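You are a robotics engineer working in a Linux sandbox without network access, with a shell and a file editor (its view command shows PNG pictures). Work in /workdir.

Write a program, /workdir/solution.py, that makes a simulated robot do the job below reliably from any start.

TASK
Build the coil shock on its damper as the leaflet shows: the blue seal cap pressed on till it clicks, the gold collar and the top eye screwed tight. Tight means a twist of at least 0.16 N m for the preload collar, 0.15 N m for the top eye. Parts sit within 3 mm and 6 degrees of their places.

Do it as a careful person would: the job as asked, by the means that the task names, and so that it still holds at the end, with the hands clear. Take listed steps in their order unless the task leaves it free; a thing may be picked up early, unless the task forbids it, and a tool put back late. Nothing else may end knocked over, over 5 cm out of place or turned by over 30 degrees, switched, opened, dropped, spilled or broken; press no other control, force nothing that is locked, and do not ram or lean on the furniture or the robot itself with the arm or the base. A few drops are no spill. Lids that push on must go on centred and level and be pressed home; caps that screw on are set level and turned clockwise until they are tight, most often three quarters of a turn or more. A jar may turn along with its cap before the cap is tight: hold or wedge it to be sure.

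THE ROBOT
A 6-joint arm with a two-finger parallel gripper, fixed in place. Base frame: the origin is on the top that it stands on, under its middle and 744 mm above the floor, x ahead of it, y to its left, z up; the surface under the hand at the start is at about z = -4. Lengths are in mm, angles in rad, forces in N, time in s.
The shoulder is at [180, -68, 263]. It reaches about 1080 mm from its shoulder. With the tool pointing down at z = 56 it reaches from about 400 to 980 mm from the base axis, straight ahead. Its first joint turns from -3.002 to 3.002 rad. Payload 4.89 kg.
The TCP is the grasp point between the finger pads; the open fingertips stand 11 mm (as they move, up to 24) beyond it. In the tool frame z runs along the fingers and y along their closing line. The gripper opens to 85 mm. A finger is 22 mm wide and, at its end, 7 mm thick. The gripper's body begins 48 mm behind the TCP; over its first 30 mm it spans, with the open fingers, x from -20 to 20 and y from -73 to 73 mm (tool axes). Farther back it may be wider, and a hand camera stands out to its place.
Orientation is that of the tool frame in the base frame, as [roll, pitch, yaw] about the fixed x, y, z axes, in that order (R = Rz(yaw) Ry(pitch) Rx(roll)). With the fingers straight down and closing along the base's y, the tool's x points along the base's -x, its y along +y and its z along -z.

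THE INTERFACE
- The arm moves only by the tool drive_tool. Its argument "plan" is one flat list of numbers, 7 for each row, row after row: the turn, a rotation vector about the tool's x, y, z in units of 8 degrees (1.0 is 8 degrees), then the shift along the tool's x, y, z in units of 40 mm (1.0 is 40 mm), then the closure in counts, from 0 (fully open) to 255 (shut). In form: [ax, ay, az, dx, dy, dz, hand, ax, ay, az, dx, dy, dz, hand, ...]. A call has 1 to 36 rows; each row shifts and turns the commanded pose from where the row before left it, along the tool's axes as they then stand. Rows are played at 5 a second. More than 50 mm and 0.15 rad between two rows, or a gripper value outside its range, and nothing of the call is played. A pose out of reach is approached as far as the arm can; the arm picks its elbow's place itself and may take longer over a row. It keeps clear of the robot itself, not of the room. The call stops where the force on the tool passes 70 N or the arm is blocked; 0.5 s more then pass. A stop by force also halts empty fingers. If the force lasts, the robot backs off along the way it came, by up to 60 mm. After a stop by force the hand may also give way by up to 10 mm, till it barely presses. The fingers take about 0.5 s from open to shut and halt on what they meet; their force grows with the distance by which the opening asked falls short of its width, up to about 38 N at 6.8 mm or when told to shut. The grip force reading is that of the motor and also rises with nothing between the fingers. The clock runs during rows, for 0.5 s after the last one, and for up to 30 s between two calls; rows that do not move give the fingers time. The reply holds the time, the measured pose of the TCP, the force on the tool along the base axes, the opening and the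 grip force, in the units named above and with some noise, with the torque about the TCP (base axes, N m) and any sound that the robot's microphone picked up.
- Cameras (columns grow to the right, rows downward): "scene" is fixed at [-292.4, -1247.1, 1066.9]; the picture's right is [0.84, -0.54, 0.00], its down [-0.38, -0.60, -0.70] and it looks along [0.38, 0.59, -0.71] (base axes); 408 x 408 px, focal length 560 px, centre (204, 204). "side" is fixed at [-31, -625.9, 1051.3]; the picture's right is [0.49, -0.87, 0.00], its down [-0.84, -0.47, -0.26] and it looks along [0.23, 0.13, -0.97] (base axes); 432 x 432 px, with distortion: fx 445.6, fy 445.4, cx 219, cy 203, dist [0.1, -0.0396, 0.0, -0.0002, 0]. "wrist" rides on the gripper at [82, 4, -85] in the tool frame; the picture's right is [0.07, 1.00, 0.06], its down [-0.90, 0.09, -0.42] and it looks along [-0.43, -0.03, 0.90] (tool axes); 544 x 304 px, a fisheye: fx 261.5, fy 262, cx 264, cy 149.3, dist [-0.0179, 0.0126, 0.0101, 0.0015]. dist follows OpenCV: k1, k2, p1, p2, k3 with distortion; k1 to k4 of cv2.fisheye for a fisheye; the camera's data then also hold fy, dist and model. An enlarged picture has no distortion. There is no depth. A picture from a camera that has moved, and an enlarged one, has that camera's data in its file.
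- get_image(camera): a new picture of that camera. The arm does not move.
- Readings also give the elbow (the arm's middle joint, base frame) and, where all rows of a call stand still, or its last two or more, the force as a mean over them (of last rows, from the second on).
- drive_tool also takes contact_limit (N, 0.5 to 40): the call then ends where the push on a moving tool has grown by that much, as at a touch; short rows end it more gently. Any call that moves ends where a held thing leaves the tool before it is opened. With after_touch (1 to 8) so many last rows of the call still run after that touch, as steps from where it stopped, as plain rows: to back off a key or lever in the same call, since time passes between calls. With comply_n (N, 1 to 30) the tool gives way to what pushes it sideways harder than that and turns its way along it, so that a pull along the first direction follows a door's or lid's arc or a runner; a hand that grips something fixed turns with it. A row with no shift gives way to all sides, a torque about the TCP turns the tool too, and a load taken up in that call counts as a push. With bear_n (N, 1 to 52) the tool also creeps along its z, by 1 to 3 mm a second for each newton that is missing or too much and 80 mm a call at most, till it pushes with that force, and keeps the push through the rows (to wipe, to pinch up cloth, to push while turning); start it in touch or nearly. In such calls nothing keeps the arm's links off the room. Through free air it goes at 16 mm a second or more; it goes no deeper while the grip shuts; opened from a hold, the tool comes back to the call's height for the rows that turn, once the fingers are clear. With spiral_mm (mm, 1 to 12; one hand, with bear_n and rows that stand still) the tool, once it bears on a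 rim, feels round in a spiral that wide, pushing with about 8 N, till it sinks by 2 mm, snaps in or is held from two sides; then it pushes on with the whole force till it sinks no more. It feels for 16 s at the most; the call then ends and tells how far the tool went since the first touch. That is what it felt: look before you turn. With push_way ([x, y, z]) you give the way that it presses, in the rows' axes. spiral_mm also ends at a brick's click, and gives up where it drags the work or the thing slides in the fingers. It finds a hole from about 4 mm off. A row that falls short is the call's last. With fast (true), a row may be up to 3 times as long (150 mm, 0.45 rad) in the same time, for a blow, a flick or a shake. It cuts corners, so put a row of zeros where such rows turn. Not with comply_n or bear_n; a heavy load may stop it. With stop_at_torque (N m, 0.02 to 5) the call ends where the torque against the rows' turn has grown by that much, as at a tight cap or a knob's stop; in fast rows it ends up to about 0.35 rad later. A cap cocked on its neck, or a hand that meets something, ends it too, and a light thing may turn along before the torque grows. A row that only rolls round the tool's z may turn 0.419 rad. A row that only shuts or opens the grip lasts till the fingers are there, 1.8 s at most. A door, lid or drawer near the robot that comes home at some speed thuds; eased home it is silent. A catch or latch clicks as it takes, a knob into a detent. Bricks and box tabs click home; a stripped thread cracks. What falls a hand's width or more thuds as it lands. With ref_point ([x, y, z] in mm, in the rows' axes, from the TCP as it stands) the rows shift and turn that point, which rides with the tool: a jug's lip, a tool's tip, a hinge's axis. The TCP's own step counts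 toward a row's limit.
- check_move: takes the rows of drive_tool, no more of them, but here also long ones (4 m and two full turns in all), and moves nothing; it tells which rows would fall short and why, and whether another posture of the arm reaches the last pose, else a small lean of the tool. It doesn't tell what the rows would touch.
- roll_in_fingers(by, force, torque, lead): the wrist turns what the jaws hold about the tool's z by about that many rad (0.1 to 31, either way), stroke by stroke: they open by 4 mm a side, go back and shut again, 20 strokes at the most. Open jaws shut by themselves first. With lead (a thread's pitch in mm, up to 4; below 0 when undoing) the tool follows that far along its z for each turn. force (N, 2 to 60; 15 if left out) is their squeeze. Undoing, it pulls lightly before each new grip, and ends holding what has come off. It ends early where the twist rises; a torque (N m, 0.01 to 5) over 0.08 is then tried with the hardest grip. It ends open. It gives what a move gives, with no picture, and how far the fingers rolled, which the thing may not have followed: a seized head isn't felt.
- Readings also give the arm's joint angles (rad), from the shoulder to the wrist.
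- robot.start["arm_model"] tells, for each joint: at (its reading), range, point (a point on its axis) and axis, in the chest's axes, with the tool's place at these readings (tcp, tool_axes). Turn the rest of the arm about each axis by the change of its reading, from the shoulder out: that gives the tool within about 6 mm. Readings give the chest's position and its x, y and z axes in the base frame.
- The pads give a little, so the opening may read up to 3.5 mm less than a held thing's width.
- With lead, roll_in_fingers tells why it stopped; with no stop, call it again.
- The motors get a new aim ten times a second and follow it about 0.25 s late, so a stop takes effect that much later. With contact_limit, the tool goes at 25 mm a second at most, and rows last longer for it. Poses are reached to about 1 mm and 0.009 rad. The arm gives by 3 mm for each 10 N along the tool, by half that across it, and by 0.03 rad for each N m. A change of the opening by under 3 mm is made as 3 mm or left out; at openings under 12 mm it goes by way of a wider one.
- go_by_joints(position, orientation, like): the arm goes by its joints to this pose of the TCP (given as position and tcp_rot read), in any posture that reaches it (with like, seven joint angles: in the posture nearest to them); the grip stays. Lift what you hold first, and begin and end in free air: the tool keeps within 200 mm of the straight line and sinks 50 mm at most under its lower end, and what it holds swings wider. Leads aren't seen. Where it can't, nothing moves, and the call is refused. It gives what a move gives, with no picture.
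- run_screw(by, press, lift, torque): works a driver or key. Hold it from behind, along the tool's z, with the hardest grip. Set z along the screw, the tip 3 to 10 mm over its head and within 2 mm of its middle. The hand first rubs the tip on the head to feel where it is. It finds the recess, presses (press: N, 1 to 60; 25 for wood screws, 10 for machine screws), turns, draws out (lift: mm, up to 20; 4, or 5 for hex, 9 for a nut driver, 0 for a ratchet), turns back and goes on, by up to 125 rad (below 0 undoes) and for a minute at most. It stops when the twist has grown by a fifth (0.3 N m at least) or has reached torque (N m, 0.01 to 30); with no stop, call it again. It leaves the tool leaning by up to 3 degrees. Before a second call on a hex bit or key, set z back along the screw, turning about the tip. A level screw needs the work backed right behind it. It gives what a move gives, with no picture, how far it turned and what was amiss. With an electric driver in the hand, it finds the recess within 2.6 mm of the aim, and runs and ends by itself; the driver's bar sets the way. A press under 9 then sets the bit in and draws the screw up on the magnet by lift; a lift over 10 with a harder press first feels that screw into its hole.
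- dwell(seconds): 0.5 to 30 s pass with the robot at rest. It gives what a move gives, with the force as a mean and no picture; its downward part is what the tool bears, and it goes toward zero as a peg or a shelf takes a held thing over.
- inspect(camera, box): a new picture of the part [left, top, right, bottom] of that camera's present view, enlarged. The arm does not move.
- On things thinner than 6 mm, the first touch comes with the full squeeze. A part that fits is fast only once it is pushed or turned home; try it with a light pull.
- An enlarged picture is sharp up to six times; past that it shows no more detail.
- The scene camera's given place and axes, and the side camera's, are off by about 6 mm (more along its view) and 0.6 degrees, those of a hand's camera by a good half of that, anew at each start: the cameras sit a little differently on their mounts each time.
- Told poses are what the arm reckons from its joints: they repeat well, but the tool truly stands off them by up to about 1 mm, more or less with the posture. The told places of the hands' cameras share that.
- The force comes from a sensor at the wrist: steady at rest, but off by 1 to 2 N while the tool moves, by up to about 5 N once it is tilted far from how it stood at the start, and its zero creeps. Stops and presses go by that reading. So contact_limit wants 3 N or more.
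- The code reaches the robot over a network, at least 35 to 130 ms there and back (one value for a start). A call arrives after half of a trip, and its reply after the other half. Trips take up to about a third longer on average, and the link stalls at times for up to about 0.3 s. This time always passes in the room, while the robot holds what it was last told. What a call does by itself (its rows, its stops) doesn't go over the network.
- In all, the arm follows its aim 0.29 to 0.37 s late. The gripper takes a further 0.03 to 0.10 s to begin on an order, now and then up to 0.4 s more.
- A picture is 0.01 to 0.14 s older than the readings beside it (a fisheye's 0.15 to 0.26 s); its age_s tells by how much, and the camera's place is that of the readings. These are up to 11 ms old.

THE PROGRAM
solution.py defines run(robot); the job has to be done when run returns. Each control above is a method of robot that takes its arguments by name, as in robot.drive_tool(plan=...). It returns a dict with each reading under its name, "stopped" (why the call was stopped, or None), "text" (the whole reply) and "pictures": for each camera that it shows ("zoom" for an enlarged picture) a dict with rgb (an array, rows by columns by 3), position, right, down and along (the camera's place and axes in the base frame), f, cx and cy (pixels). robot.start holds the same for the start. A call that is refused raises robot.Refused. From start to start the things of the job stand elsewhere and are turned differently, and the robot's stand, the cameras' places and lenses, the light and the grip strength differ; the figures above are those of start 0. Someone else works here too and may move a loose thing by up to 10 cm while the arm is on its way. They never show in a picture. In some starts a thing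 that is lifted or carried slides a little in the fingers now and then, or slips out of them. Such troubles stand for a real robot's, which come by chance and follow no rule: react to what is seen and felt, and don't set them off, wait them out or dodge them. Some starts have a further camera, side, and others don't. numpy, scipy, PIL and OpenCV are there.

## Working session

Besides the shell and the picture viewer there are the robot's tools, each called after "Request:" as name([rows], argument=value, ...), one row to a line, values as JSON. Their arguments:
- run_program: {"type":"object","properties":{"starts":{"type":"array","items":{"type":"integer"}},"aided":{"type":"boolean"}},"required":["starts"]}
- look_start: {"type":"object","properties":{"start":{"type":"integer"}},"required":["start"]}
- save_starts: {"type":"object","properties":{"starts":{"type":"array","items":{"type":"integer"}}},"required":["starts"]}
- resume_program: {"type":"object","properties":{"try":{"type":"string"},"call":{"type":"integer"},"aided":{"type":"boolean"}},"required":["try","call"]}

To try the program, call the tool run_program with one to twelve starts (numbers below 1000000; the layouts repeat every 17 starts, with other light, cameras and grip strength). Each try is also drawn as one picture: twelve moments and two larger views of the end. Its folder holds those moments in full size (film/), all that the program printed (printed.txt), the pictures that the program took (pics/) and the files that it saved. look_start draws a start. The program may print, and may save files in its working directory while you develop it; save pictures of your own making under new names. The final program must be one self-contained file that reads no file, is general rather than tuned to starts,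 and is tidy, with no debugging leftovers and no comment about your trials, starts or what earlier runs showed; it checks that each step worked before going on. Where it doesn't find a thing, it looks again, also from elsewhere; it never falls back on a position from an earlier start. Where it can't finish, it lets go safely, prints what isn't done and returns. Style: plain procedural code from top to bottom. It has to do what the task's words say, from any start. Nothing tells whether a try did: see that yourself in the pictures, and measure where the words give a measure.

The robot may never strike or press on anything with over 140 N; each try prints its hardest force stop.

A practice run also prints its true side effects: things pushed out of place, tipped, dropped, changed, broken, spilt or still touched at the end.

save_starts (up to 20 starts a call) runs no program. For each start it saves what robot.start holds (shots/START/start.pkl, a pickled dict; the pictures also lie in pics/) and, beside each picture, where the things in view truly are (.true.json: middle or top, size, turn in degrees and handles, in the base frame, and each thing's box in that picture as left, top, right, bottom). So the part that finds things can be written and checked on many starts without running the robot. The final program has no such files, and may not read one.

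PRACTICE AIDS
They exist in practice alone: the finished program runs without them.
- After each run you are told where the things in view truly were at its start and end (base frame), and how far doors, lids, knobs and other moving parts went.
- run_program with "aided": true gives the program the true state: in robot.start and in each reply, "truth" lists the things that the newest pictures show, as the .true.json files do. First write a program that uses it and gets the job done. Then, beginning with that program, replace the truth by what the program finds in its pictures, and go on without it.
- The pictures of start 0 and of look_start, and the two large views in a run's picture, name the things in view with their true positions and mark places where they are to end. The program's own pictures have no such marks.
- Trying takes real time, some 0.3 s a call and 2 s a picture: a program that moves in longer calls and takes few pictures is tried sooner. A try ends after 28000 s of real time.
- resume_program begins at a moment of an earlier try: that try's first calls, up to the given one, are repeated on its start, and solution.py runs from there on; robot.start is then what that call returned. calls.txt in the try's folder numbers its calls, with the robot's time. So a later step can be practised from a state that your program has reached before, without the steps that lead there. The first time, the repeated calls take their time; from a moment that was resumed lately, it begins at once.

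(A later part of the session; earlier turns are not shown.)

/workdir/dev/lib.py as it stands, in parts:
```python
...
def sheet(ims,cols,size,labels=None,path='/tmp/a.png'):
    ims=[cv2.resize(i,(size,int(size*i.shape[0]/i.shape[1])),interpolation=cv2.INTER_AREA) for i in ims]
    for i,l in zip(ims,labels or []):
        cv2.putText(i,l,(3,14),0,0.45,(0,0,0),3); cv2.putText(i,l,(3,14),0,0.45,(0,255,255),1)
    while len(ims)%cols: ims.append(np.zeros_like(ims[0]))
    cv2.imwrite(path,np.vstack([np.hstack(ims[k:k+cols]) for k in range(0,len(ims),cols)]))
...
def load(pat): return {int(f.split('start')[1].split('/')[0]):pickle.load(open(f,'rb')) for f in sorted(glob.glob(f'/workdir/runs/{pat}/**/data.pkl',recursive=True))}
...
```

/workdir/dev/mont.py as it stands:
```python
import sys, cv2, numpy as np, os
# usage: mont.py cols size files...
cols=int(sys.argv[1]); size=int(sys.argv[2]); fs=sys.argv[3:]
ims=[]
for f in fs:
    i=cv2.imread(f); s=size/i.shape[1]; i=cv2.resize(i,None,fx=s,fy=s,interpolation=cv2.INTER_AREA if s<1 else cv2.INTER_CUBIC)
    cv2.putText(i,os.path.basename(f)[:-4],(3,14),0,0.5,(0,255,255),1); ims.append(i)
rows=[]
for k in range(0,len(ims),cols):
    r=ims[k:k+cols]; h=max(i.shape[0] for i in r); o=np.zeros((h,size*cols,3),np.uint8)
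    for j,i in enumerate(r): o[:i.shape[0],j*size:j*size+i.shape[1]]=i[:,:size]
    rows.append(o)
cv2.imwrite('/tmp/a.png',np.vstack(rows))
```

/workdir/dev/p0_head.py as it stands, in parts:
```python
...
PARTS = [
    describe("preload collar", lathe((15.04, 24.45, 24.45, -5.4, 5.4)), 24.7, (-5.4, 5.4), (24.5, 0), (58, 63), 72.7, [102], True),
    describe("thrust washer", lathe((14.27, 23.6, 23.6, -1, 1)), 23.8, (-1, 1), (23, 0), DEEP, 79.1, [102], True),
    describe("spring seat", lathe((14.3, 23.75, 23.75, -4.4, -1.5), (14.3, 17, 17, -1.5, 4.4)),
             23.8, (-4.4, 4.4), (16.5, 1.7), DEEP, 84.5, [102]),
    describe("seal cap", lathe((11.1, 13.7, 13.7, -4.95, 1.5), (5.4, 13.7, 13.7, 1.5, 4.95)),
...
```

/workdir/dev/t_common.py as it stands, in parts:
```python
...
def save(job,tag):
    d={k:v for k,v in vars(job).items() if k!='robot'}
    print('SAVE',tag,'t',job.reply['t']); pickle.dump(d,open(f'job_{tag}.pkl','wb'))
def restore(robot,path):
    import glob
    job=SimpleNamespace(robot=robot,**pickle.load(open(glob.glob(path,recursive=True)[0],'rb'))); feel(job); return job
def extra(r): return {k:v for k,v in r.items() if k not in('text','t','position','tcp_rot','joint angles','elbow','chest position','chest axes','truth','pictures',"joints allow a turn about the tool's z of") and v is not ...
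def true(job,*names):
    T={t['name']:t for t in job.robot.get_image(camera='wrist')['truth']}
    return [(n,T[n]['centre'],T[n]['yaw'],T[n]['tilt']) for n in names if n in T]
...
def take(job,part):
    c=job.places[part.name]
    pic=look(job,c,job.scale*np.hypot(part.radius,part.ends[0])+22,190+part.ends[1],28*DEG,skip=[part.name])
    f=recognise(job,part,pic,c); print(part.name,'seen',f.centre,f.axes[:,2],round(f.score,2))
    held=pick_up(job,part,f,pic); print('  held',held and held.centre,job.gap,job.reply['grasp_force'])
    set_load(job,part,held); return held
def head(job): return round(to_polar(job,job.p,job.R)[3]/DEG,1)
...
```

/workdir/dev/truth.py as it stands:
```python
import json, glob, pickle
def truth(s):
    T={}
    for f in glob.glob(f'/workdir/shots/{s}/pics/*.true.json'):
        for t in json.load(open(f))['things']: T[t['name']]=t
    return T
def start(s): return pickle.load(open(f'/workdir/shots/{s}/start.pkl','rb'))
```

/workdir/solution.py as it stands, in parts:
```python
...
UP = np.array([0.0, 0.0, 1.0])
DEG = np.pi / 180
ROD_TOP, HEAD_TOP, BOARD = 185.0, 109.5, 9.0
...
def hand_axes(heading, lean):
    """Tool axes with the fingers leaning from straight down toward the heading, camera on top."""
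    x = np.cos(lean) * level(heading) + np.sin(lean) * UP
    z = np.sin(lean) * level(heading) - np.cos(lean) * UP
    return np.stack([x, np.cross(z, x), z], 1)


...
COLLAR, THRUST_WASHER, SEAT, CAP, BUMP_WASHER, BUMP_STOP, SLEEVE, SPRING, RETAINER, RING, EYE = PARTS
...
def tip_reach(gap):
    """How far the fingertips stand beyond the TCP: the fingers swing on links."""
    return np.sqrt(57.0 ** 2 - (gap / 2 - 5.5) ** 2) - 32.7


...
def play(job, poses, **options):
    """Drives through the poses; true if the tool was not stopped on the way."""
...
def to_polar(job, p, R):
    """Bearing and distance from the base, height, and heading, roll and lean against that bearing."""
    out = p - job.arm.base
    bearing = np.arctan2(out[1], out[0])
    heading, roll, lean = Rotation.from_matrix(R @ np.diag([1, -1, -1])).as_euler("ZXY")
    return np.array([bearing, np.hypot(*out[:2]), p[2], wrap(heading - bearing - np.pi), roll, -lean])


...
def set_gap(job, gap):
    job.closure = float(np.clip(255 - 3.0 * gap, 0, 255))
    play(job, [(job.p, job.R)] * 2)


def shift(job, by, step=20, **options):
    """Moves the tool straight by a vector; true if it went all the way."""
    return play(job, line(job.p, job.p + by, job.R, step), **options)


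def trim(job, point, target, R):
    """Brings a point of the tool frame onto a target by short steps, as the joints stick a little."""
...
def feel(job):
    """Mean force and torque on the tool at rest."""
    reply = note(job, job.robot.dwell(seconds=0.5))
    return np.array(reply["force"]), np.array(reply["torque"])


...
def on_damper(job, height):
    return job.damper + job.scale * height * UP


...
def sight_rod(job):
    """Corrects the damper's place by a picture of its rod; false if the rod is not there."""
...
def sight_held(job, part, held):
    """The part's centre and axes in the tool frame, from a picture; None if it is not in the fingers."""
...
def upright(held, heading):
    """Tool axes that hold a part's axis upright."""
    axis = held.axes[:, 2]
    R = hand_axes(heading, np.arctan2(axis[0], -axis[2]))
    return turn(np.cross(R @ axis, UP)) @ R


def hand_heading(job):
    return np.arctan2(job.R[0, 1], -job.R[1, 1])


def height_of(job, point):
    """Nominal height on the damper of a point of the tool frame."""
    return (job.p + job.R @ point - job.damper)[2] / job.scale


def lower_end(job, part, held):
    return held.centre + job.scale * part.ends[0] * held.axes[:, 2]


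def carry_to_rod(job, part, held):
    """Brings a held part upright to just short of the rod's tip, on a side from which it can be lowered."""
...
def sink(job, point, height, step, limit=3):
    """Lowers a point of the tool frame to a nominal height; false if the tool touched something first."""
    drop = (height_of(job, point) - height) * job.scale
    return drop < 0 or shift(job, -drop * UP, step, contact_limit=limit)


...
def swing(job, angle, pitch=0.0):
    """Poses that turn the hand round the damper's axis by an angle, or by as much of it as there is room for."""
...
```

View /tmp/a.png

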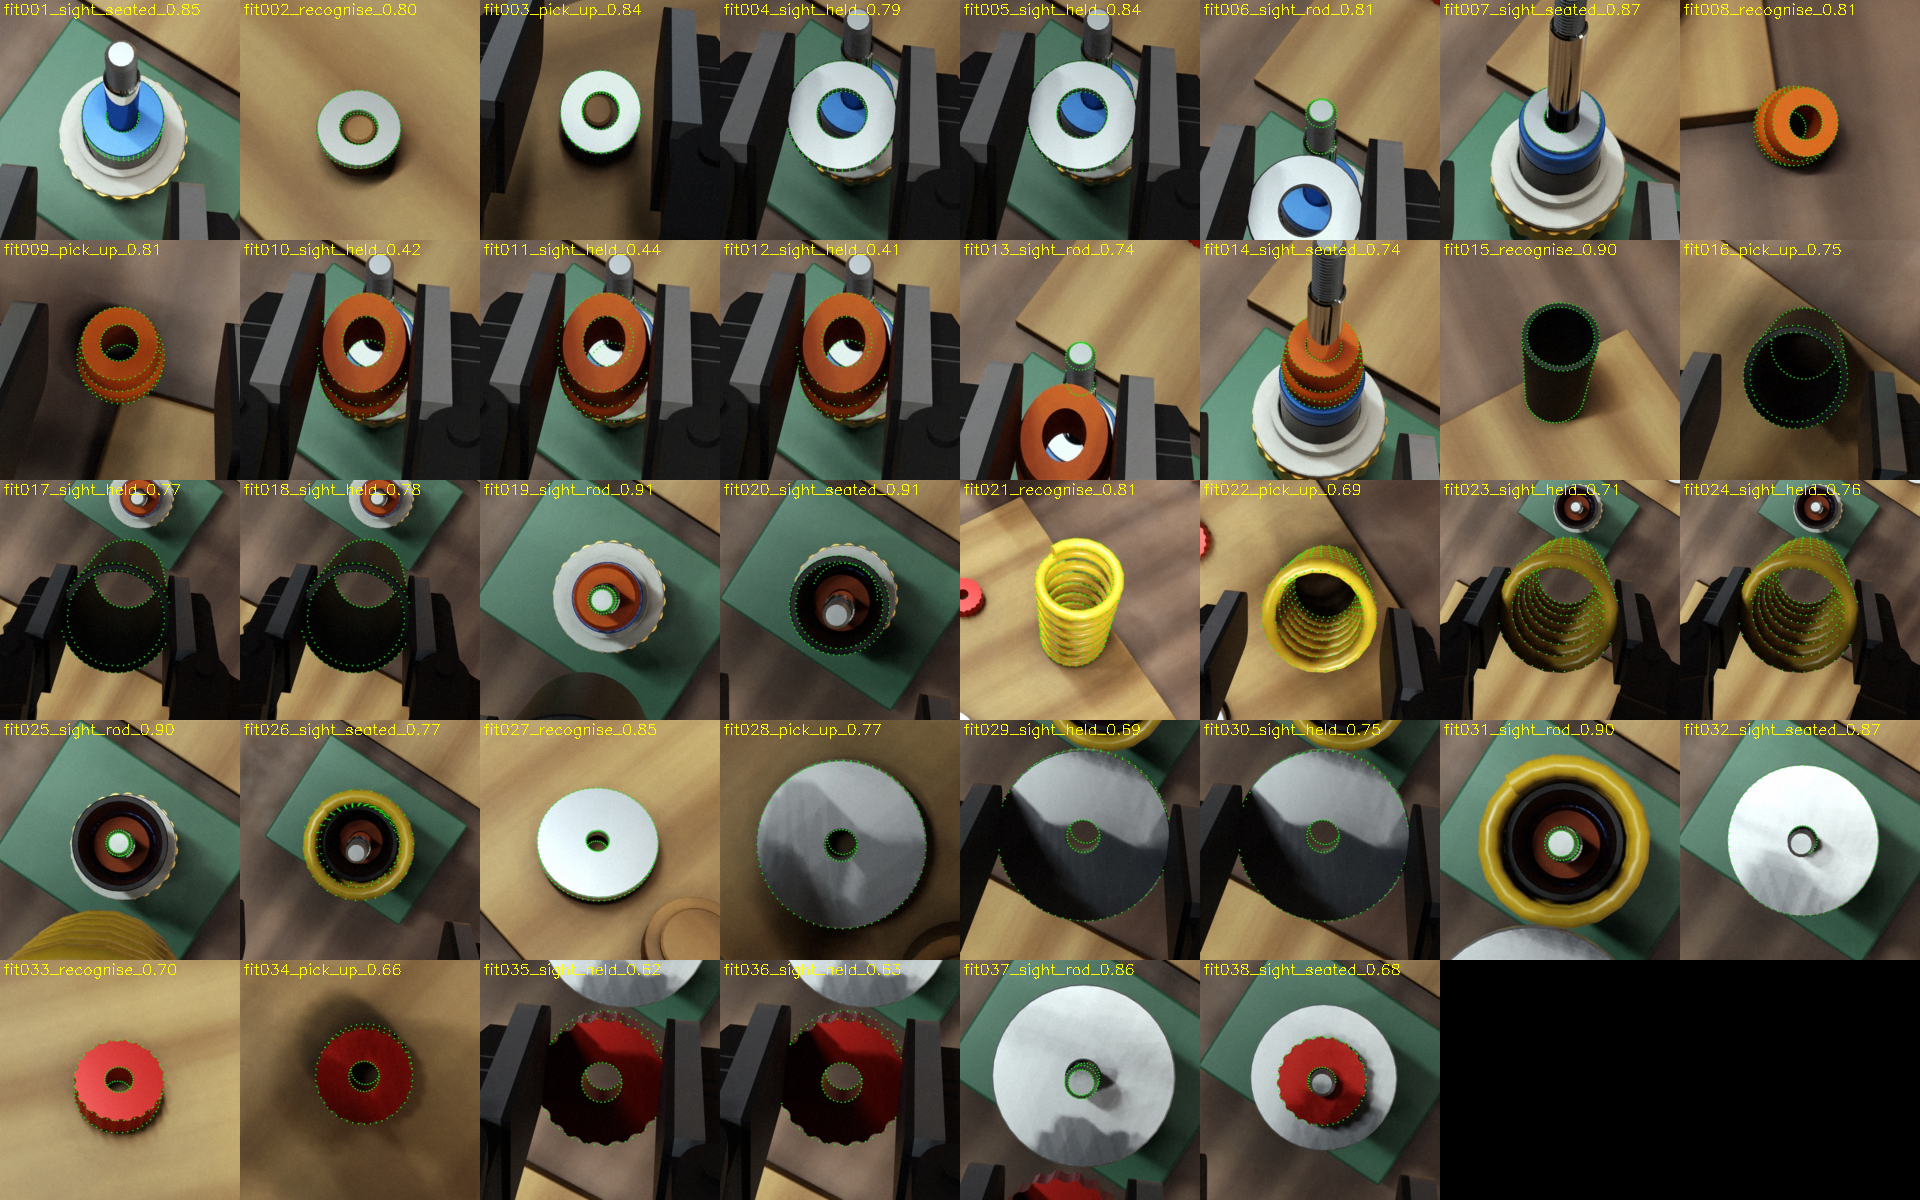

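```bash
cd /workdir && cat > dev/t_b.py <<'EOF'
def run(robot):
    job=restore(robot,'/workdir/runs/022_start0/**/job_end.pkl')
    part=EYE
    held=take(job,part); print(true(job,part.name)); carry_to_rod(job,part,held)
    h2=sight_held(job,part,held); print('  in hand',h2.centre,h2.centre-held.centre,Rotation.from_matrix(h2.axes@held.axes.T).as_rotvec()/DEG,round(h2.score,2),'lean',to_polar(job,job.p,job.R)[5]/DEG,true(job,part.name))
    job.held=held=h2; print('  rod',sight_rod(job),job.damper)
    R, end = upright(held, hand_heading(job)), lower_end(job, part, held)
    trim(job, end, on_damper(job, ROD_TOP + 8), R)
    play(job,swing(job,3)[:-1]); R=upright(held, hand_heading(job))
    trim(job, end, on_damper(job, ROD_TOP + 2.5), R); F0,M0=feel(job); save(job,'eye_over')
    print(sink(job,end,172,0.6),job.p+job.R@end-job.damper,true(job,part.name,'shock damper'))
    for k in range(20):
        poses=swing(job,-15*DEG,1.25)
        if not poses: break
        ok=play(job,poses); e=extra(job.reply); F,M=feel(job)
        print(k,ok,head(job),job.p+job.R@end-job.damper,F-F0,M,e.get('heard'),true(job,part.name))
    set_gap(job,job.gap+13); print(true(job,part.name,'shock damper')); save(job,'end')
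EOF
cat dev/p[0-9]_*.py dev/t_common.py dev/t_b.py > solution.py; tail -1 runs/022_start0/calls.txt
```

```text
582 811.7 s get_image
```

Request:
resume_program(try="022_start0", call=582, aided=true)

```text
start 0: the program ran to its end; ended at 906 s after 99 calls; force stops 0; side effects: the hand isn't clear of sh eye; picture: runs/023_start0/film.png
truly, at the start (base frame, mm): shock damper middle [215.0, -451.0, 89.0], turned 175.0 degrees; thrust washer middle [354.0, -357.0, 17.0], turned -104.0 degrees; spring seat middle [311.0, -749.0, 17.0], turned -48.0 degrees; bump washer middle [145.0, -740.0, 17.0], turned 99.0 degrees; bump stop middle [396.0, -422.0, 9.0], turned 38.0 degrees; dust sleeve middle [303.0, -620.0, 36.0], turned 52.0 degrees; coil spring middle [292.0, -231.0, 45.0], turned -177.0 degrees; spring retainer middle [300.0, -347.0, 9.0], turned -177.0 degrees; rebound ring middle [219.0, -275.0, 9.0], turned -123.0 degrees; preload collar middle [248.0, -620.0, 10.0], turned 1.0 degrees; seal cap middle [109.0, -730.0, 10.0], turned -2.0 degrees; top eye middle [166.0, -622.0, 14.0], turned 29.0 degrees
truly, at the end (base frame, mm): shock damper middle [214.0, -446.0, 89.0], turned 171.0 degrees; spring seat middle [213.0, -446.0, 81.0], turned 7.0 degrees; bump washer middle [213.0, -446.0, 111.0], turned 55.0 degrees; dust sleeve middle [213.0, -446.0, 116.0], turned 43.0 degrees; coil spring middle [213.0, -446.0, 120.0], turned 156.0 degrees; spring retainer middle [213.0, -446.0, 160.0], turned 168.0 degrees; rebound ring middle [213.0, -446.0, 169.0], turned -137.0 degrees; preload collar middle [214.0, -446.0, 69.0], turned -147.0 degrees; seal cap middle [214.0, -446.0, 105.0], turned -61.0 degrees; top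 eye middle [214.0, -446.0, 195.0], turned 116.0 degrees; spring board middle [281.0, -298.0, 8.0], turned -98.0 degrees; collar board middle [233.0, -697.0, 8.0], turned -93.0 degrees; shock leaflet middle [567.0, -488.0, 129.0], turned -102.0 degrees
top eye seen [ 166.68 -626.8    13.81] [ 0.48 -0.87 -0.14] 0.79
  held [ 6.19  0.   20.41] 24.8 37.3
[('top eye', [165.0, -621.0, 64.0], 29.0, 98)]
  in hand [ 3.73 -0.21 23.26] [-2.45 -0.21  2.85] [-0.99 -1.15 -0.71] 0.79 lean 59.63117141548291 [('top eye', [224.0, -475.0, 214.0], -162.0, 1)]
  rod False [ 213.56 -446.08   -3.34]
SAVE eye_over t 860.8
False [  0.46  -1.75 177.17] [('top eye', [214.0, -446.0, 195.0], -18.0, 0), ('shock damper', [214.0, -446.0, 89.0], 171.0, 0)]
0 True 127.2 [  0.11  -1.74 177.07] [ 1.4 -2.3 -0.1] [ 0.12 -0.08 -0.13] None [('top eye', [214.0, -446.0, 195.0], -33.0, 0)]
1 True 112.0 [ -0.61  -1.54 177.16] [ 2.6 -5.3  0.9] [ 0.25 -0.15 -0.24] None [('top eye', [214.0, -446.0, 195.0], -47.0, 0)]
2 True 96.5 [ -0.91  -1.1  177.06] [ 1.6 -6.5  0.2] [ 0.29 -0.11 -0.29] None [('top eye', [214.0, -446.0, 195.0], -63.0, 0)]
3 True 81.6 [ -0.82  -0.87 177.02] [-0.1 -4.5 -1.1] [ 0.3  -0.17 -0.31] None [('top eye', [214.0, -446.0, 195.0], -78.0, 0)]
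4 True 67.0 [ -1.46  -0.63 176.92] [ 1.  -6.7 -5.1] [ 0.18 -0.49 -0.43] None [('top eye', [214.0, -446.0, 195.0], -93.0, 0)]
5 True 52.0 [ -1.35  -0.11 176.92] [ 0.9 -5.8 -5.4] [-0.02 -0.41 -0.37] None [('top eye', [214.0, -446.0, 195.0], -108.0, 0)]
6 True 37.3 [ -1.44   0.4  177.07] [ 1.1 -6.7 -5.9] [ 0.04 -0.19 -0.42] None [('top eye', [214.0, -446.0, 195.0], -123.0, 0)]
7 True 22.9 [ -1.39   0.66 176.58] [ 1.3 -6.2 -5.8] [ 0.1  -0.26 -0.45] None [('top eye', [214.0, -446.0, 195.0], -138.0, 0)]
8 True 8.7 [ -1.55   1.11 177.02] [ 0.3 -5.6 -6.4] [-0.09 -0.01 -0.27] None [('top eye', [214.0, -446.0, 195.0], -153.0, 0)]
9 True -6.1 [ -1.     1.45 176.73] [ 1.6 -4.4 -5.9] [-0.08  0.02 -0.07] None [('top eye', [214.0, -446.0, 195.0], -168.0, 0)]
10 True -20.2 [ -0.55   1.68 176.83] [ 1.  -4.4 -5.4] [-0.05  0.06 -0.04] None [('top eye', [214.0, -446.0, 195.0], 177.0, 0)]
11 True -34.8 [ -0.27   1.91 176.53] [ 1.1 -2.4 -7.1] [-0.14  0.12  0.07] None [('top eye', [214.0, -446.0, 195.0], 161.0, 0)]
12 True -49.3 [  0.18   1.66 176.48] [ 1.9 -3.5 -6.3] [-0.13  0.13  0.04] None [('top eye', [214.0, -446.0, 195.0], 146.0, 0)]
13 True -64.1 [  0.73   2.04 176.76] [ 0.6 -3.5 -6.8] [-0.11  0.14  0.11] None [('top eye', [214.0, -446.0, 195.0], 131.0, 0)]
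14 True -78.8 [  1.09   1.96 176.85] [-0.3 -3.  -8.2] [-0.04  0.02  0.1 ] None [('top eye', [214.0, -446.0, 195.0], 116.0, 0)]
[('top eye', [214.0, -446.0, 195.0], 116.0, 0), ('shock damper', [214.0, -446.0, 89.0], 171.0, 0)]
SAVE end t 905.5
```

```bash
cd /workdir && cat runs/023_start0/printed.txt | cut -c1-230 | head -22;  python3 dev/mont.py 5 380 runs/023_start0/fit*.jpg
```

```text
top eye seen [ 166.68 -626.8    13.81] [ 0.48 -0.87 -0.14] 0.79
  held [ 6.19  0.   20.41] 24.8 37.3
[('top eye', [165.0, -621.0, 64.0], 29.0, 98)]
  in hand [ 3.73 -0.21 23.26] [-2.45 -0.21  2.85] [-0.99 -1.15 -0.71] 0.79 lean 59.63117141548291 [('top eye', [224.0, -475.0, 214.0], -162.0, 1)]
  rod False [ 213.56 -446.08   -3.34]
SAVE eye_over t 860.8
False [  0.46  -1.75 177.17] [('top eye', [214.0, -446.0, 195.0], -18.0, 0), ('shock damper', [214.0, -446.0, 89.0], 171.0, 0)]
0 True 127.2 [  0.11  -1.74 177.07] [ 1.4 -2.3 -0.1] [ 0.12 -0.08 -0.13] None [('top eye', [214.0, -446.0, 195.0], -33.0, 0)]
1 True 112.0 [ -0.61  -1.54 177.16] [ 2.6 -5.3  0.9] [ 0.25 -0.15 -0.24] None [('top eye', [214.0, -446.0, 195.0], -47.0, 0)]
2 True 96.5 [ -0.91  -1.1  177.06] [ 1.6 -6.5  0.2] [ 0.29 -0.11 -0.29] None [('top eye', [214.0, -446.0, 195.0], -63.0, 0)]
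3 True 81.6 [ -0.82  -0.87 177.02] [-0.1 -4.5 -1.1] [ 0.3  -0.17 -0.31] None [('top eye', [214.0, -446.0, 195.0], -78.0, 0)]
4 True 67.0 [ -1.46  -0.63 176.92] [ 1.  -6.7 -5.1] [ 0.18 -0.49 -0.43] None [('top eye', [214.0, -446.0, 195.0], -93.0, 0)]
5 True 52.0 [ -1.35  -0.11 176.92] [ 0.9 -5.8 -5.4] [-0.02 -0.41 -0.37] None [('top eye', [214.0, -446.0, 195.0], -108.0, 0)]
6 True 37.3 [ -1.44   0.4  177.07] [ 1.1 -6.7 -5.9] [ 0.04 -0.19 -0.42] None [('top eye', [214.0, -446.0, 195.0], -123.0, 0)]
7 True 22.9 [ -1.39   0.66 176.58] [ 1.3 -6.2 -5.8] [ 0.1  -0.26 -0.45] None [('top eye', [214.0, -446.0, 195.0], -138.0, 0)]
8 True 8.7 [ -1.55   1.11 177.02] [ 0.3 -5.6 -6.4] [-0.09 -0.01 -0.27] None [('top eye', [214.0, -446.0, 195.0], -153.0, 0)]
9 True -6.1 [ -1.     1.45 176.73] [ 1.6 -4.4 -5.9] [-0.08  0.02 -0.07] None [('top eye', [214.0, -446.0, 195.0], -168.0, 0)]
10 True -20.2 [ -0.55   1.68 176.83] [ 1.  -4.4 -5.4] [-0.05  0.06 -0.04] None [('top eye', [214.0, -446.0, 195.0], 177.0, 0)]
11 True -34.8 [ -0.27   1.91 176.53] [ 1.1 -2.4 -7.1] [-0.14  0.12  0.07] None [('top eye', [214.0, -446.0, 195.0], 161.0, 0)]
12 True -49.3 [  0.18   1.66 176.48] [ 1.9 -3.5 -6.3] [-0.13  0.13  0.04] None [('top eye', [214.0, -446.0, 195.0], 146.0, 0)]
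13 True -64.1 [  0.73   2.04 176.76] [ 0.6 -3.5 -6.8] [-0.11  0.14  0.11] None [('top eye', [214.0, -446.0, 195.0], 131.0, 0)]
14 True -78.8 [  1.09   1.96 176.85] [-0.3 -3.  -8.2] [-0.04  0.02  0.1 ] None [('top eye', [214.0, -446.0, 195.0], 116.0, 0)]
```

View /tmp/a.png

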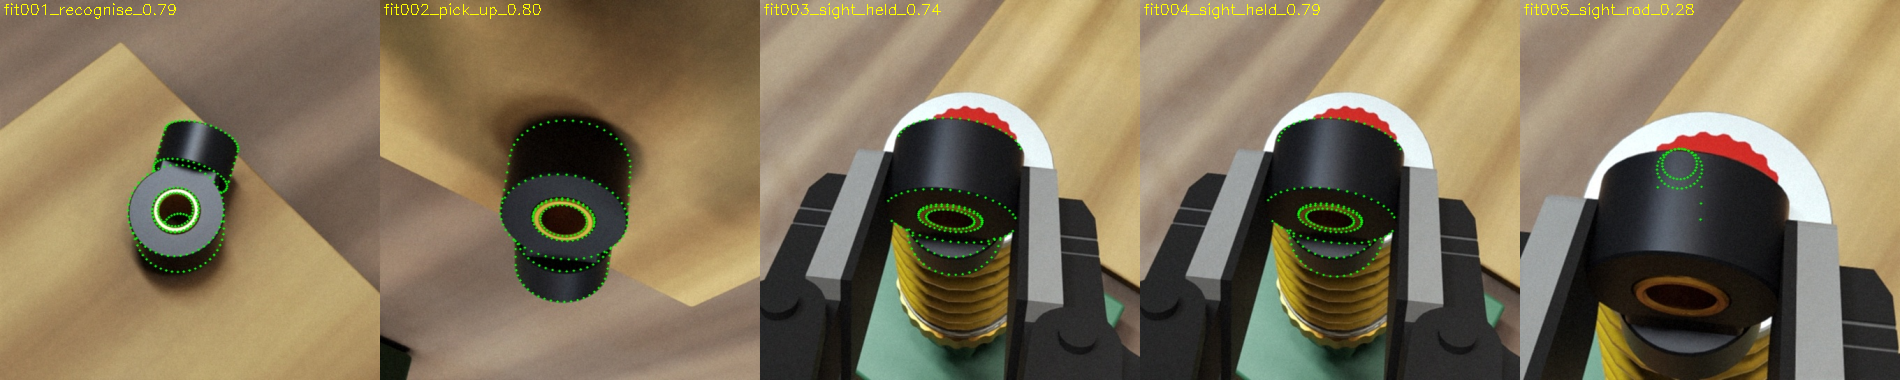

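```bash
cd /workdir && cat dev/lib.py; ls runs/023_start0/pics | head -12 | tr '\n' ' '; cat runs/023_start0/pics/$(ls runs/023_start0/pics | head -1); ls -la /tmp/D.pkl; python3 - <<'EOF'
import sys; sys.path.insert(0,'dev')
from truth import *
for s in range(17):
    T=truth(s); d=T['shock damper']['size'][2]/185
    print(s,round(d,3),[[round(v/d,1) for v in T[n]['size']] for n in ('top eye','rebound ring','spring retainer') if n in T])
EOF
```

```text
import glob, pickle
for _f in sorted(glob.glob('/workdir/dev/p[0-9]*_*.py')): exec(compile(open(_f).read(),_f,'exec'))
np.set_printoptions(precision=2,suppress=True,linewidth=170)
def draw(pic,pts,img=None,col=(0,255,0),edges=False):
    img=pic['rgb'][...,::-1].copy() if img is None else img
    if edges:
        m=nearest_edges(pic).reshape(-1,2); img[m[:,1],m[:,0]]=(255,0,255)
    for u,v in project(pic,pts): cv2.circle(img,(int(round(u*16)),int(round(v*16))),22,col,-1,cv2.LINE_AA,4)
    return img
def sheet(ims,cols,size,labels=None,path='/tmp/a.png'):
    ims=[cv2.resize(i,(size,int(size*i.shape[0]/i.shape[1])),interpolation=cv2.INTER_AREA) for i in ims]
    for i,l in zip(ims,labels or []):
        cv2.putText(i,l,(3,14),0,0.45,(0,0,0),3); cv2.putText(i,l,(3,14),0,0.45,(0,255,255),1)
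    while len(ims)%cols: ims.append(np.zeros_like(ims[0]))
    cv2.imwrite(path,np.vstack([np.hstack(ims[k:k+cols]) for k in range(0,len(ims),cols)]))
def lathe(*tubes): return SimpleNamespace(pieces=[(tubes,np.zeros(3),np.eye(3))],coil=None,lines=[])

def load(pat): return {int(f.split('start')[1].split('/')[0]):pickle.load(open(f,'rb')) for f in sorted(glob.glob(f'/workdir/runs/{pat}/**/data.pkl',recursive=True))}
def icp(fn,x,sig,blurs):
    """fn(x, frozen) -> list of (pic, points, tangents)"""
    x=np.array(x,float); x0=x.copy(); sig=np.array(sig,float)
    for blur in blurs:
        V=fn(x); dV=[fn(x+1e-3*sig*e) for e in np.eye(len(x))]
        A=[np.eye(len(x))]; b=[(x0-x)/sig]; M=[]
        for i,(pic,P,Tn) in enumerate(V):
            px,n,sh=trace(pic,P,Tn); o=edge_offsets(pic,px,n); m=np.exp(-(o**2).sum(1)/2/blur**2)*sh; w=np.sqrt(m)/blur
            J=np.stack([((project(pic,d[i][1])-px)*n).sum(1)*1e3 for d in dV],1)
            A.append(J*w[:,None]); b.append((o*n).sum(1)*w); M.append(m[sh])
        x+=sig*np.linalg.lstsq(np.vstack(A),np.concatenate(b),rcond=None)[0]
    return x,np.concatenate(M).mean()
642_wrist.json 642_wrist.png 646_zoom.json 646_zoom.png 649_zoom.json 649_zoom.png 661_wrist.json 661_wrist.png 665_zoom.json 665_zoom.png 666_wrist.json 666_wrist.png {"position": [212.0, -427.9, 376.2], "right": [0.9101, 0.4133, -0.0305], "down": [0.4144, -0.9085, 0.0544], "along": [-0.0052, -0.0621, -0.9981], "f": 261.5, "cx": 264.0, "cy": 149.3, "fy": 262.0, "dist": [-0.0179, 0.0126, 0.0101, 0.0015], "model": "fisheye", "age_s": 0.205}-rw-r--r-- 1 agent agent 169324270 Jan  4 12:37 /tmp/D.pkl
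0 1.0 [[25.0, 21.0, 36.0], [28.0, 28.0, 9.0], [48.0, 45.0, 9.0]]
1 0.995 [[25.1, 21.1, 35.2], [28.2, 28.2, 9.0], [47.3, 45.2, 9.0]]
2 1.0 [[25.0, 21.0, 36.0], [28.0, 28.0, 9.0], [48.0, 45.0, 9.0]]
3 1.011 [[24.7, 20.8, 35.6], [27.7, 27.7, 8.9], [47.5, 45.5, 8.9]]
4 1.059 [[24.5, 20.8, 35.9], [27.4, 27.4, 8.5], [47.2, 45.3, 8.5]]
5 1.011 [[24.7, 20.8, 35.6], [27.7, 27.7, 8.9], [47.5, 45.5, 8.9]]
6 1.016 [[24.6, 20.7, 35.4], [27.6, 27.6, 8.9], [47.2, 45.3, 8.9]]
7 1.054 [[24.7, 20.9, 35.1], [27.5, 27.5, 8.5], [47.4, 45.5, 8.5]]
8 1.011 [[24.7, 20.8, 35.6], [27.7, 27.7, 8.9], [47.5, 45.5, 8.9]]
9 1.092 [[24.7, 21.1, 35.7], [27.5, 27.5, 9.2], [47.6, 44.9, 9.2]]
10 1.076 [[25.1, 20.5, 35.3], [27.9, 27.9, 9.3], [47.4, 45.6, 9.3]]
11 1.065 [[24.4, 20.7, 35.7], [27.2, 27.2, 8.5], [47.9, 45.1, 8.5]]
12 1.032 [[24.2, 20.3, 35.8], [28.1, 28.1, 8.7], [47.5, 45.5, 8.7]]
13 1.0 [[25.0, 21.0, 36.0], [28.0, 28.0, 9.0], [48.0, 45.0, 9.0]]
14 1.032 [[25.2, 21.3, 35.8], [28.1, 28.1, 8.7], [47.5, 45.5, 8.7]]
15 1.049 [[24.8, 21.0, 35.3], [27.7, 27.7, 8.6], [47.7, 44.8, 8.6]]
16 1.038 [[25.1, 21.2, 35.7], [27.9, 27.9, 8.7], [47.2, 45.3, 8.7]]
```

```bash
cd /workdir && cat > dev/t_b.py <<'EOF'
def run(robot):
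    job=restore(robot,'/workdir/runs/023_start0/**/job_end.pkl')
    part=EYE
    point=np.array([0,0,tip_reach(24.5)-7]); z=203.0
    trim(job,point,on_damper(job,z+8),hand_axes(hand_heading(job),0))
    for stroke in range(10):
        back=swing(job,2*np.pi-0.01); n=len(back)
        play(job,swing(job,np.pi)); h=hand_heading(job)
        trim(job,point,on_damper(job,z),hand_axes(h,0)); F0,M0=feel(job); set_gap(job,15)
        poses=swing(job,-np.pi,1.25)
        for i in range(0,len(poses),6):
            ok=play(job,poses[i:i+6],stop_at_torque=0.22)
            if not ok: break
        e=extra(job.reply); F,M=feel(job); z=height_of(job,point); g=job.gap; set_gap(job,38); F1,M1=feel(job)
        print(stroke,n,ok,head(job),g,round(z,1),F-F1,M-M1,M0,M1,e.get('heard'),true(job,part.name,'shock damper'))
        if not ok: break
    save(job,'stop'); set_gap(job,15)
    for k in range(14):
        play(job,swing(job,-2*DEG)); e=extra(job.reply); F,M=feel(job)
        print(k,head(job),job.gap,F-F1,M-M1,e.get('heard'),true(job,part.name,'shock damper'))
    set_gap(job,38); shift(job,80*UP)
EOF
cat dev/p[0-9]_*.py dev/t_common.py dev/t_b.py > solution.py; tail -1 runs/023_start0/calls.txt
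```

```text
681 905.5 s get_image
```

Request:
resume_program(try="023_start0", call=681, aided=true)

```text
start 0: the program ran to its end; ended at 1125 s after 187 calls; force stops 0; side effects: none; picture: runs/024_start0/film.png
truly, at the start (base frame, mm): shock damper middle [215.0, -451.0, 89.0], turned 175.0 degrees; thrust washer middle [354.0, -357.0, 17.0], turned -104.0 degrees; spring seat middle [311.0, -749.0, 17.0], turned -48.0 degrees; bump washer middle [145.0, -740.0, 17.0], turned 99.0 degrees; bump stop middle [396.0, -422.0, 9.0], turned 38.0 degrees; dust sleeve middle [303.0, -620.0, 36.0], turned 52.0 degrees; coil spring middle [292.0, -231.0, 45.0], turned -177.0 degrees; spring retainer middle [300.0, -347.0, 9.0], turned -177.0 degrees; rebound ring middle [219.0, -275.0, 9.0], turned -123.0 degrees; preload collar middle [248.0, -620.0, 10.0], turned 1.0 degrees; seal cap middle [109.0, -730.0, 10.0], turned -2.0 degrees; top eye middle [166.0, -622.0, 14.0], turned 29.0 degrees
truly, at the end (base frame, mm): shock damper middle [214.0, -446.0, 89.0], turned 171.0 degrees; spring seat middle [213.0, -446.0, 81.0], turned 6.0 degrees; dust sleeve middle [213.0, -445.0, 116.0], turned 42.0 degrees; coil spring middle [213.0, -446.0, 120.0], turned 156.0 degrees; spring retainer middle [213.0, -446.0, 160.0], turned 162.0 degrees; rebound ring middle [213.0, -446.0, 169.0], turned -145.0 degrees; preload collar middle [214.0, -446.0, 69.0], turned -147.0 degrees; top eye middle [214.0, -446.0, 191.0], turned 166.0 degrees; spring board middle [281.0, -298.0, 8.0], turned -98.0 degrees; collar board middle [233.0, -697.0, 8.0], turned -93.0 degrees; shock leaflet middle [567.0, -488.0, 129.0], turned -102.0 degrees
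06 0.  ] [0.16 0.06 0.  ] None [('top eye', [214.0, -446.0, 192.0], -63.0, 0), ('shock damper', [214.0, -446.0, 89.0], 171.0, 0)]
5 41 False -15.0 24.8 200.9 [-0.3 -0.6  0.1] [ 0.02  0.01 -0.2 ] [0.15 0.02 0.  ] [0.12 0.06 0.01] None [('top eye', [214.0, -446.0, 191.0], -177.0, 0), ('shock damper', [214.0, -446.0, 89.0], 171.0, 0)]
SAVE stop t 1090.7
0 -16.9 24.4 [-0.1 -0.2 -0.8] [0.   0.02 0.15] None [('top eye', [214.0, -446.0, 191.0], -178.0, 0), ('shock damper', [214.0, -446.0, 89.0], 171.0, 0)]
1 -18.7 24.8 [-0.1 -0.2  0. ] [0.   0.04 0.24] None [('top eye', [214.0, -446.0, 191.0], -179.0, 0), ('shock damper', [214.0, -446.0, 89.0], 171.0, 0)]
2 -20.8 24.8 [-0.1  0.4  0.1] [-0.1   0.04  0.26] None [('top eye', [214.0, -446.0, 191.0], 180.0, 0), ('shock damper', [214.0, -446.0, 89.0], 171.0, 0)]
3 -22.7 24.8 [-0.3  0.2  0. ] [-0.04  0.02  0.3 ] None [('top eye', [214.0, -446.0, 191.0], 178.0, 0), ('shock damper', [214.0, -446.0, 89.0], 171.0, 0)]
4 -24.6 25.2 [-0.6 -0.3 -0.4] [0.   0.01 0.33] None [('top eye', [214.0, -446.0, 191.0], 177.0, 0), ('shock damper', [214.0, -446.0, 89.0], 171.0, 0)]
5 -26.6 25.2 [-0.2  0.4 -0.7] [-0.07  0.05  0.33] None [('top eye', [214.0, -446.0, 191.0], 175.0, 0), ('shock damper', [214.0, -446.0, 89.0], 171.0, 0)]
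6 -28.6 25.2 [-0.6  0.3 -0.6] [-0.06  0.    0.37] None [('top eye', [214.0, -446.0, 191.0], 174.0, 0), ('shock damper', [214.0, -446.0, 89.0], 171.0, 0)]
7 -30.6 25.5 [-1.   0.4 -0.7] [-0.06 -0.07  0.35] None [('top eye', [214.0, -446.0, 191.0], 172.0, 0), ('shock damper', [214.0, -446.0, 89.0], 171.0, 0)]
8 -32.7 25.5 [-0.6 -0.2 -0.3] [0.02 0.   0.4 ] None [('top eye', [214.0, -446.0, 191.0], 171.0, 0), ('shock damper', [214.0, -446.0, 89.0], 171.0, 0)]
9 -34.3 25.5 [-0.9 -0.4 -0.2] [ 0.04 -0.04  0.41] None [('top eye', [214.0, -446.0, 191.0], 170.0, 0), ('shock damper', [214.0, -446.0, 89.0], 171.0, 0)]
10 -36.2 25.9 [-0.6 -0.4 -0.3] [ 0.06 -0.01  0.39] None [('top eye', [214.0, -446.0, 191.0], 169.0, 0), ('shock damper', [214.0, -446.0, 89.0], 171.0, 0)]
11 -38.3 25.9 [-0.8 -0.8 -0.7] [ 0.11 -0.03  0.43] None [('top eye', [214.0, -446.0, 191.0], 168.0, 0), ('shock damper', [214.0, -446.0, 89.0], 171.0, 0)]
12 -40.2 26.3 [-0.8 -0.9 -0.9] [ 0.11 -0.04  0.4 ] None [('top eye', [214.0, -446.0, 191.0], 167.0, 0), ('shock damper', [214.0, -446.0, 89.0], 171.0, 0)]
13 -42.1 26.3 [-0.6 -0.3 -0.4] [0.04 0.   0.45] None [('top eye', [214.0, -446.0, 191.0], 166.0, 0), ('shock damper', [214.0, -446.0, 89.0], 171.0, 0)]
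```

```bash
cd /workdir && cat runs/024_start0/printed.txt | cut -c1-260 | head -16
```

```text
0 40 True -81.8 24.8 202.9 [-6.2 -2.9  1.8] [-0.1   0.09  0.01] [0.13 0.07 0.  ] [0.12 0.06 0.  ] None [('top eye', [214.0, -446.0, 194.0], -63.0, 0), ('shock damper', [214.0, -446.0, 89.0], 171.0, 0)]
1 41 True -82.1 24.4 202.3 [-4.4 -0.8 -3.1] [-0.05 -0.01  0.04] [0.12 0.11 0.01] [0.19 0.02 0.  ] None [('top eye', [214.0, -446.0, 193.0], 117.0, 0), ('shock damper', [214.0, -446.0, 89.0], 171.0, 0)]
2 41 True -82.0 24.4 201.4 [-4.7  3.2  0.1] [0.07 0.16 0.01] [0.19 0.03 0.01] [0.14 0.05 0.01] None [('top eye', [214.0, -446.0, 193.0], -63.0, 0), ('shock damper', [214.0, -446.0, 89.0], 171.0, 0)]
3 41 True -82.6 24.4 201.3 [0.2 0.1 0.3] [-0.02  0.05  0.02] [0.12 0.05 0.  ] [ 0.1  -0.03  0.  ] None [('top eye', [214.0, -446.0, 192.0], 117.0, 0), ('shock damper', [214.0, -446.0, 89.0], 171.0, 0)]
4 41 True -82.5 24.4 201.1 [-3.4  2.4  0.6] [-0.01 -0.03  0.03] [0.12 0.06 0.  ] [0.16 0.06 0.  ] None [('top eye', [214.0, -446.0, 192.0], -63.0, 0), ('shock damper', [214.0, -446.0, 89.0], 171.0, 0)]
5 41 False -15.0 24.8 200.9 [-0.3 -0.6  0.1] [ 0.02  0.01 -0.2 ] [0.15 0.02 0.  ] [0.12 0.06 0.01] None [('top eye', [214.0, -446.0, 191.0], -177.0, 0), ('shock damper', [214.0, -446.0, 89.0], 171.0, 0)]
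SAVE stop t 1090.7
0 -16.9 24.4 [-0.1 -0.2 -0.8] [0.   0.02 0.15] None [('top eye', [214.0, -446.0, 191.0], -178.0, 0), ('shock damper', [214.0, -446.0, 89.0], 171.0, 0)]
1 -18.7 24.8 [-0.1 -0.2  0. ] [0.   0.04 0.24] None [('top eye', [214.0, -446.0, 191.0], -179.0, 0), ('shock damper', [214.0, -446.0, 89.0], 171.0, 0)]
2 -20.8 24.8 [-0.1  0.4  0.1] [-0.1   0.04  0.26] None [('top eye', [214.0, -446.0, 191.0], 180.0, 0), ('shock damper', [214.0, -446.0, 89.0], 171.0, 0)]
3 -22.7 24.8 [-0.3  0.2  0. ] [-0.04  0.02  0.3 ] None [('top eye', [214.0, -446.0, 191.0], 178.0, 0), ('shock damper', [214.0, -446.0, 89.0], 171.0, 0)]
4 -24.6 25.2 [-0.6 -0.3 -0.4] [0.   0.01 0.33] None [('top eye', [214.0, -446.0, 191.0], 177.0, 0), ('shock damper', [214.0, -446.0, 89.0], 171.0, 0)]
5 -26.6 25.2 [-0.2  0.4 -0.7] [-0.07  0.05  0.33] None [('top eye', [214.0, -446.0, 191.0], 175.0, 0), ('shock damper', [214.0, -446.0, 89.0], 171.0, 0)]
6 -28.6 25.2 [-0.6  0.3 -0.6] [-0.06  0.    0.37] None [('top eye', [214.0, -446.0, 191.0], 174.0, 0), ('shock damper', [214.0, -446.0, 89.0], 171.0, 0)]
7 -30.6 25.5 [-1.   0.4 -0.7] [-0.06 -0.07  0.35] None [('top eye', [214.0, -446.0, 191.0], 172.0, 0), ('shock damper', [214.0, -446.0, 89.0], 171.0, 0)]
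8 -32.7 25.5 [-0.6 -0.2 -0.3] [0.02 0.   0.4 ] None [('top eye', [214.0, -446.0, 191.0], 171.0, 0), ('shock damper', [214.0, -446.0, 89.0], 171.0, 0)]
```

```bash
cd /workdir
cat dev/t_collect.py | head -50; python3 - <<'EOF'
import sys; sys.path.insert(0,'dev')
from truth import *
import numpy as np
for s in range(17):
    T=truth(s); d=np.array(T['shock damper']['centre']); L=T.get('shock leaflet') or truth(s+17).get('shock leaflet')
    v=np.array(L['centre'])-d if L else np.zeros(3)
    print(s,d[:2],'r',round(np.hypot(*d[:2])),'yaw',T['shock damper']['yaw'],'leaf dir',round(np.degrees(np.arctan2(v[1],v[0]))),round(np.hypot(*v[:2])),L and L['yaw'],[ (n[:6],(np.array(T[n]['centre'])-d)[:2].tolist(),T[n]['yaw']) for n in T if 'board' in n], start(s)['position'])
EOF
```

```text
import pickle
def new_job(robot):
    job = SimpleNamespace(robot=robot, arm=read_arm(robot.start), closure=0.0, posts={}, leaflet=None, table=-4.0, load=[])
    note(job, robot.start)
    job.mount = job.told_mount = carried(robot.start["pictures"]["wrist"], -job.R.T @ job.p, job.R.T)
    return job
def run(robot):
    job=new_job(robot)
    T={t['name']:t for t in robot.start['truth']}
    D=np.array(T['shock damper']['centre']); D[2]=T['shock damper']['foot_top_z'][0]
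    job.posts['damper']=[[*D[:2],20,D[2]+205]]
    out={'truth':T,'mount':job.mount,'tiles':[],'fingers':[],'damper':[]}
    R=hand_axes(inward(job,D),20*DEG)
    assert go_to(job,D+[0,0,470]-R@job.mount['position'],R)
    out['over']=picture(job)
    raw=robot.get_image(camera='wrist'); T.update({t['name']:t for t in raw['truth']}); raw=raw['pictures']['wrist']
    L=T['shock leaflet']; back=level(np.radians(L['yaw']+90))[:2]; back*=np.sign(back@(np.array(L['centre'])-D)[:2])
    job.leaflet=(np.array(L['centre'][:2])-97*back,back,210); job.table=D[2]
    P=np.array([t['centre'][:2] for n,t in T.items() if 'size' in t and t['size'][0]<60])-D[:2]
    u=np.linalg.svd(P)[2][0]; u=np.r_[u,0]; u*=np.sign(u@D); v=np.cross(UP,u)
    for a,b in ((-320,-90),(-320,110),(-130,110),(-130,-90),(130,-90),(130,110),(320,110),(320,-90)):
        c=D+a*u+b*v+[0,0,15]
        o=c-job.arm.base; d=np.hypot(*o[:2]); cam=c+unit(o*[1,1,0])*(np.clip(d,380,680)-d)+[0,0,430]
        lean=np.clip(20*DEG-np.arctan2(d-np.clip(d,380,680),430),0,1)
        R=hand_axes(inward(job,c),lean)
        ok=go_to(job,cam-R@job.mount['position'],R)
        if not ok: print('no route',a,b)
        out['tiles'].append((c,picture(job,c,150)))
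    for dh,lean,z,back in ((0,50,205,45),(0,50,130,45),(-1.2,50,205,45),(1.2,50,205,45)):
        h=inward(job,D)+dh; R=hand_axes(h,lean*DEG)
        if not go_to(job,D+z*UP-back*level(h),R): print('no route',dh); continue
        s=T['shock damper']['size'][2]/185
        out['damper'].append((picture(job,D+UP*155*s,45),job.p,job.R))
    go_to(job,job.p+[0,0,30]-30*level(h),R)
    for gap in (85,25):
        set_gap(job,gap)
        for y in ((-42,42) if gap==85 else (0,)):
            pic=picture(job,job.p+job.R@[11,y,tip_reach(gap)-18],25 if gap!=50 else 42)
            out['fingers'].append((job.gap,carried(pic,-job.R.T@job.p,job.R.T)))
    set_gap(job,85)
    out['close']={}
    for n,t in T.items():
        if 'size' in t and t['size'][0]<60: job.posts[n]=[[*t['centre'][:2],t['size'][0]/2+(25 if t['tilt']>45 else 0),t['foot_top_z'][1]]]
    for n,t in sorted(T.items(),key=lambda e:np.dot(e[1].get('centre',D),u)):
        if 'size' in t and t['size'][0]<60:
            c=np.array(t['centre']); ps=[]
            for k in range(2):
                pic=look(job,c,max(t['size'])/2+22,200+t['size'][2]/2,(28,10)[k]*DEG,ps)
                if pic is None: print('no look',n)
                else: ps.append(pic)
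0 [ 215. -451.] r 500 yaw 175.0 leaf dir 0 0 None [] [-210.7, -747.0, 232.9]
1 [ 250. -472.] r 534 yaw 80.0 leaf dir -3 358 -96.0 [('collar', [18.0, -229.0], -87.0)] [232.9, -599.9, 303.7]
2 [ 414. -389.] r 568 yaw -99.0 leaf dir 21 324 -77.0 [('spring', [-21.0, 235.0], -75.0)] [589.6, -193.0, 257.0]
3 [171. 501.] r 529 yaw 13.0 leaf dir -173 333 103.0 [('collar', [-87.0, 201.0], 92.0)] [-114.1, 626.3, 301.4]
4 [290. 554.] r 625 yaw -151.0 leaf dir -157 367 100.0 [] [617.6, 216.9, 317.1]
5 [ 227. -552.] r 597 yaw -124.0 leaf dir 7 302 -106.0 [] [-220.2, -744.3, 231.7]
6 [ 344. -452.] r 568 yaw -114.0 leaf dir 23 311 -75.0 [('spring', [-27.0, 194.0], -78.0)] [484.5, -222.9, 274.2]
7 [ 327. -380.] r 501 yaw -125.0 leaf dir 0 0 None [('spring', [42.0, 215.0], -87.0)] [305.5, -309.9, 349.7]
8 [ 253. -465.] r 529 yaw 122.0 leaf dir 5 335 -90.0 [] [-7.7, -574.4, 310.3]
9 [ 232. -490.] r 542 yaw 62.0 leaf dir 11 307 -85.0 [] [546.3, -265.0, 361.0]
10 [ 285. -289.] r 406 yaw -63.0 leaf dir 3 333 -91.0 [('spring', [43.0, 216.0], -72.0)] [608.2, -125.1, 333.7]
11 [ 395. -361.] r 535 yaw 8.0 leaf dir 17 321 -84.0 [('spring', [4.0, 227.0], -80.0)] [517.8, -259.9, 342.6]
12 [ 295. -469.] r 554 yaw -84.0 leaf dir 16 337 -92.0 [('spring', [42.0, 256.0], -92.0)] [413.4, -194.5, 357.7]
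13 [ 465. -312.] r 560 yaw -63.0 leaf dir 0 0 None [] [83.8, -490.7, 310.9]
14 [ 136. -519.] r 537 yaw -16.0 leaf dir 0 0 None [('collar', [27.0, -200.0], -93.0), ('spring', [84.0, 207.0], -100.0)] [53.2, -605.4, 264.6]
15 [ 346. -319.] r 471 yaw -73.0 leaf dir 12 295 -90.0 [] [602.2, -45.0, 357.3]
16 [ 192. -404.] r 447 yaw -97.0 leaf dir -1 329 -94.0 [('spring', [93.0, 199.0], -99.0)] [436.0, -177.8, 288.5]
```

```bash
cd /workdir && python3 - <<'EOF'
exec(open('dev/lib.py').read())
D=pickle.load(open('/tmp/D.pkl','rb'))
rows=[]
for s,d in D.items():
    ims=[cv2.resize(d['over']['rgb'][...,::-1],(394,220))]+[cv2.resize(p['rgb'][...,::-1],(220,220),interpolation=cv2.INTER_AREA) for c,p in d['tiles'][:7]]
    rows.append(np.hstack(ims))
cv2.imwrite('/tmp/a.png',np.vstack(rows))
import sys; sys.path.insert(0,'dev')
from truth import *
sheet([start(s)['pictures']['scene']['rgb'][...,::-1] for s in range(17,34)],6,320,[str(s) for s in range(17,34)],'/tmp/b.png')
EOF
```

```text
(no output)
```

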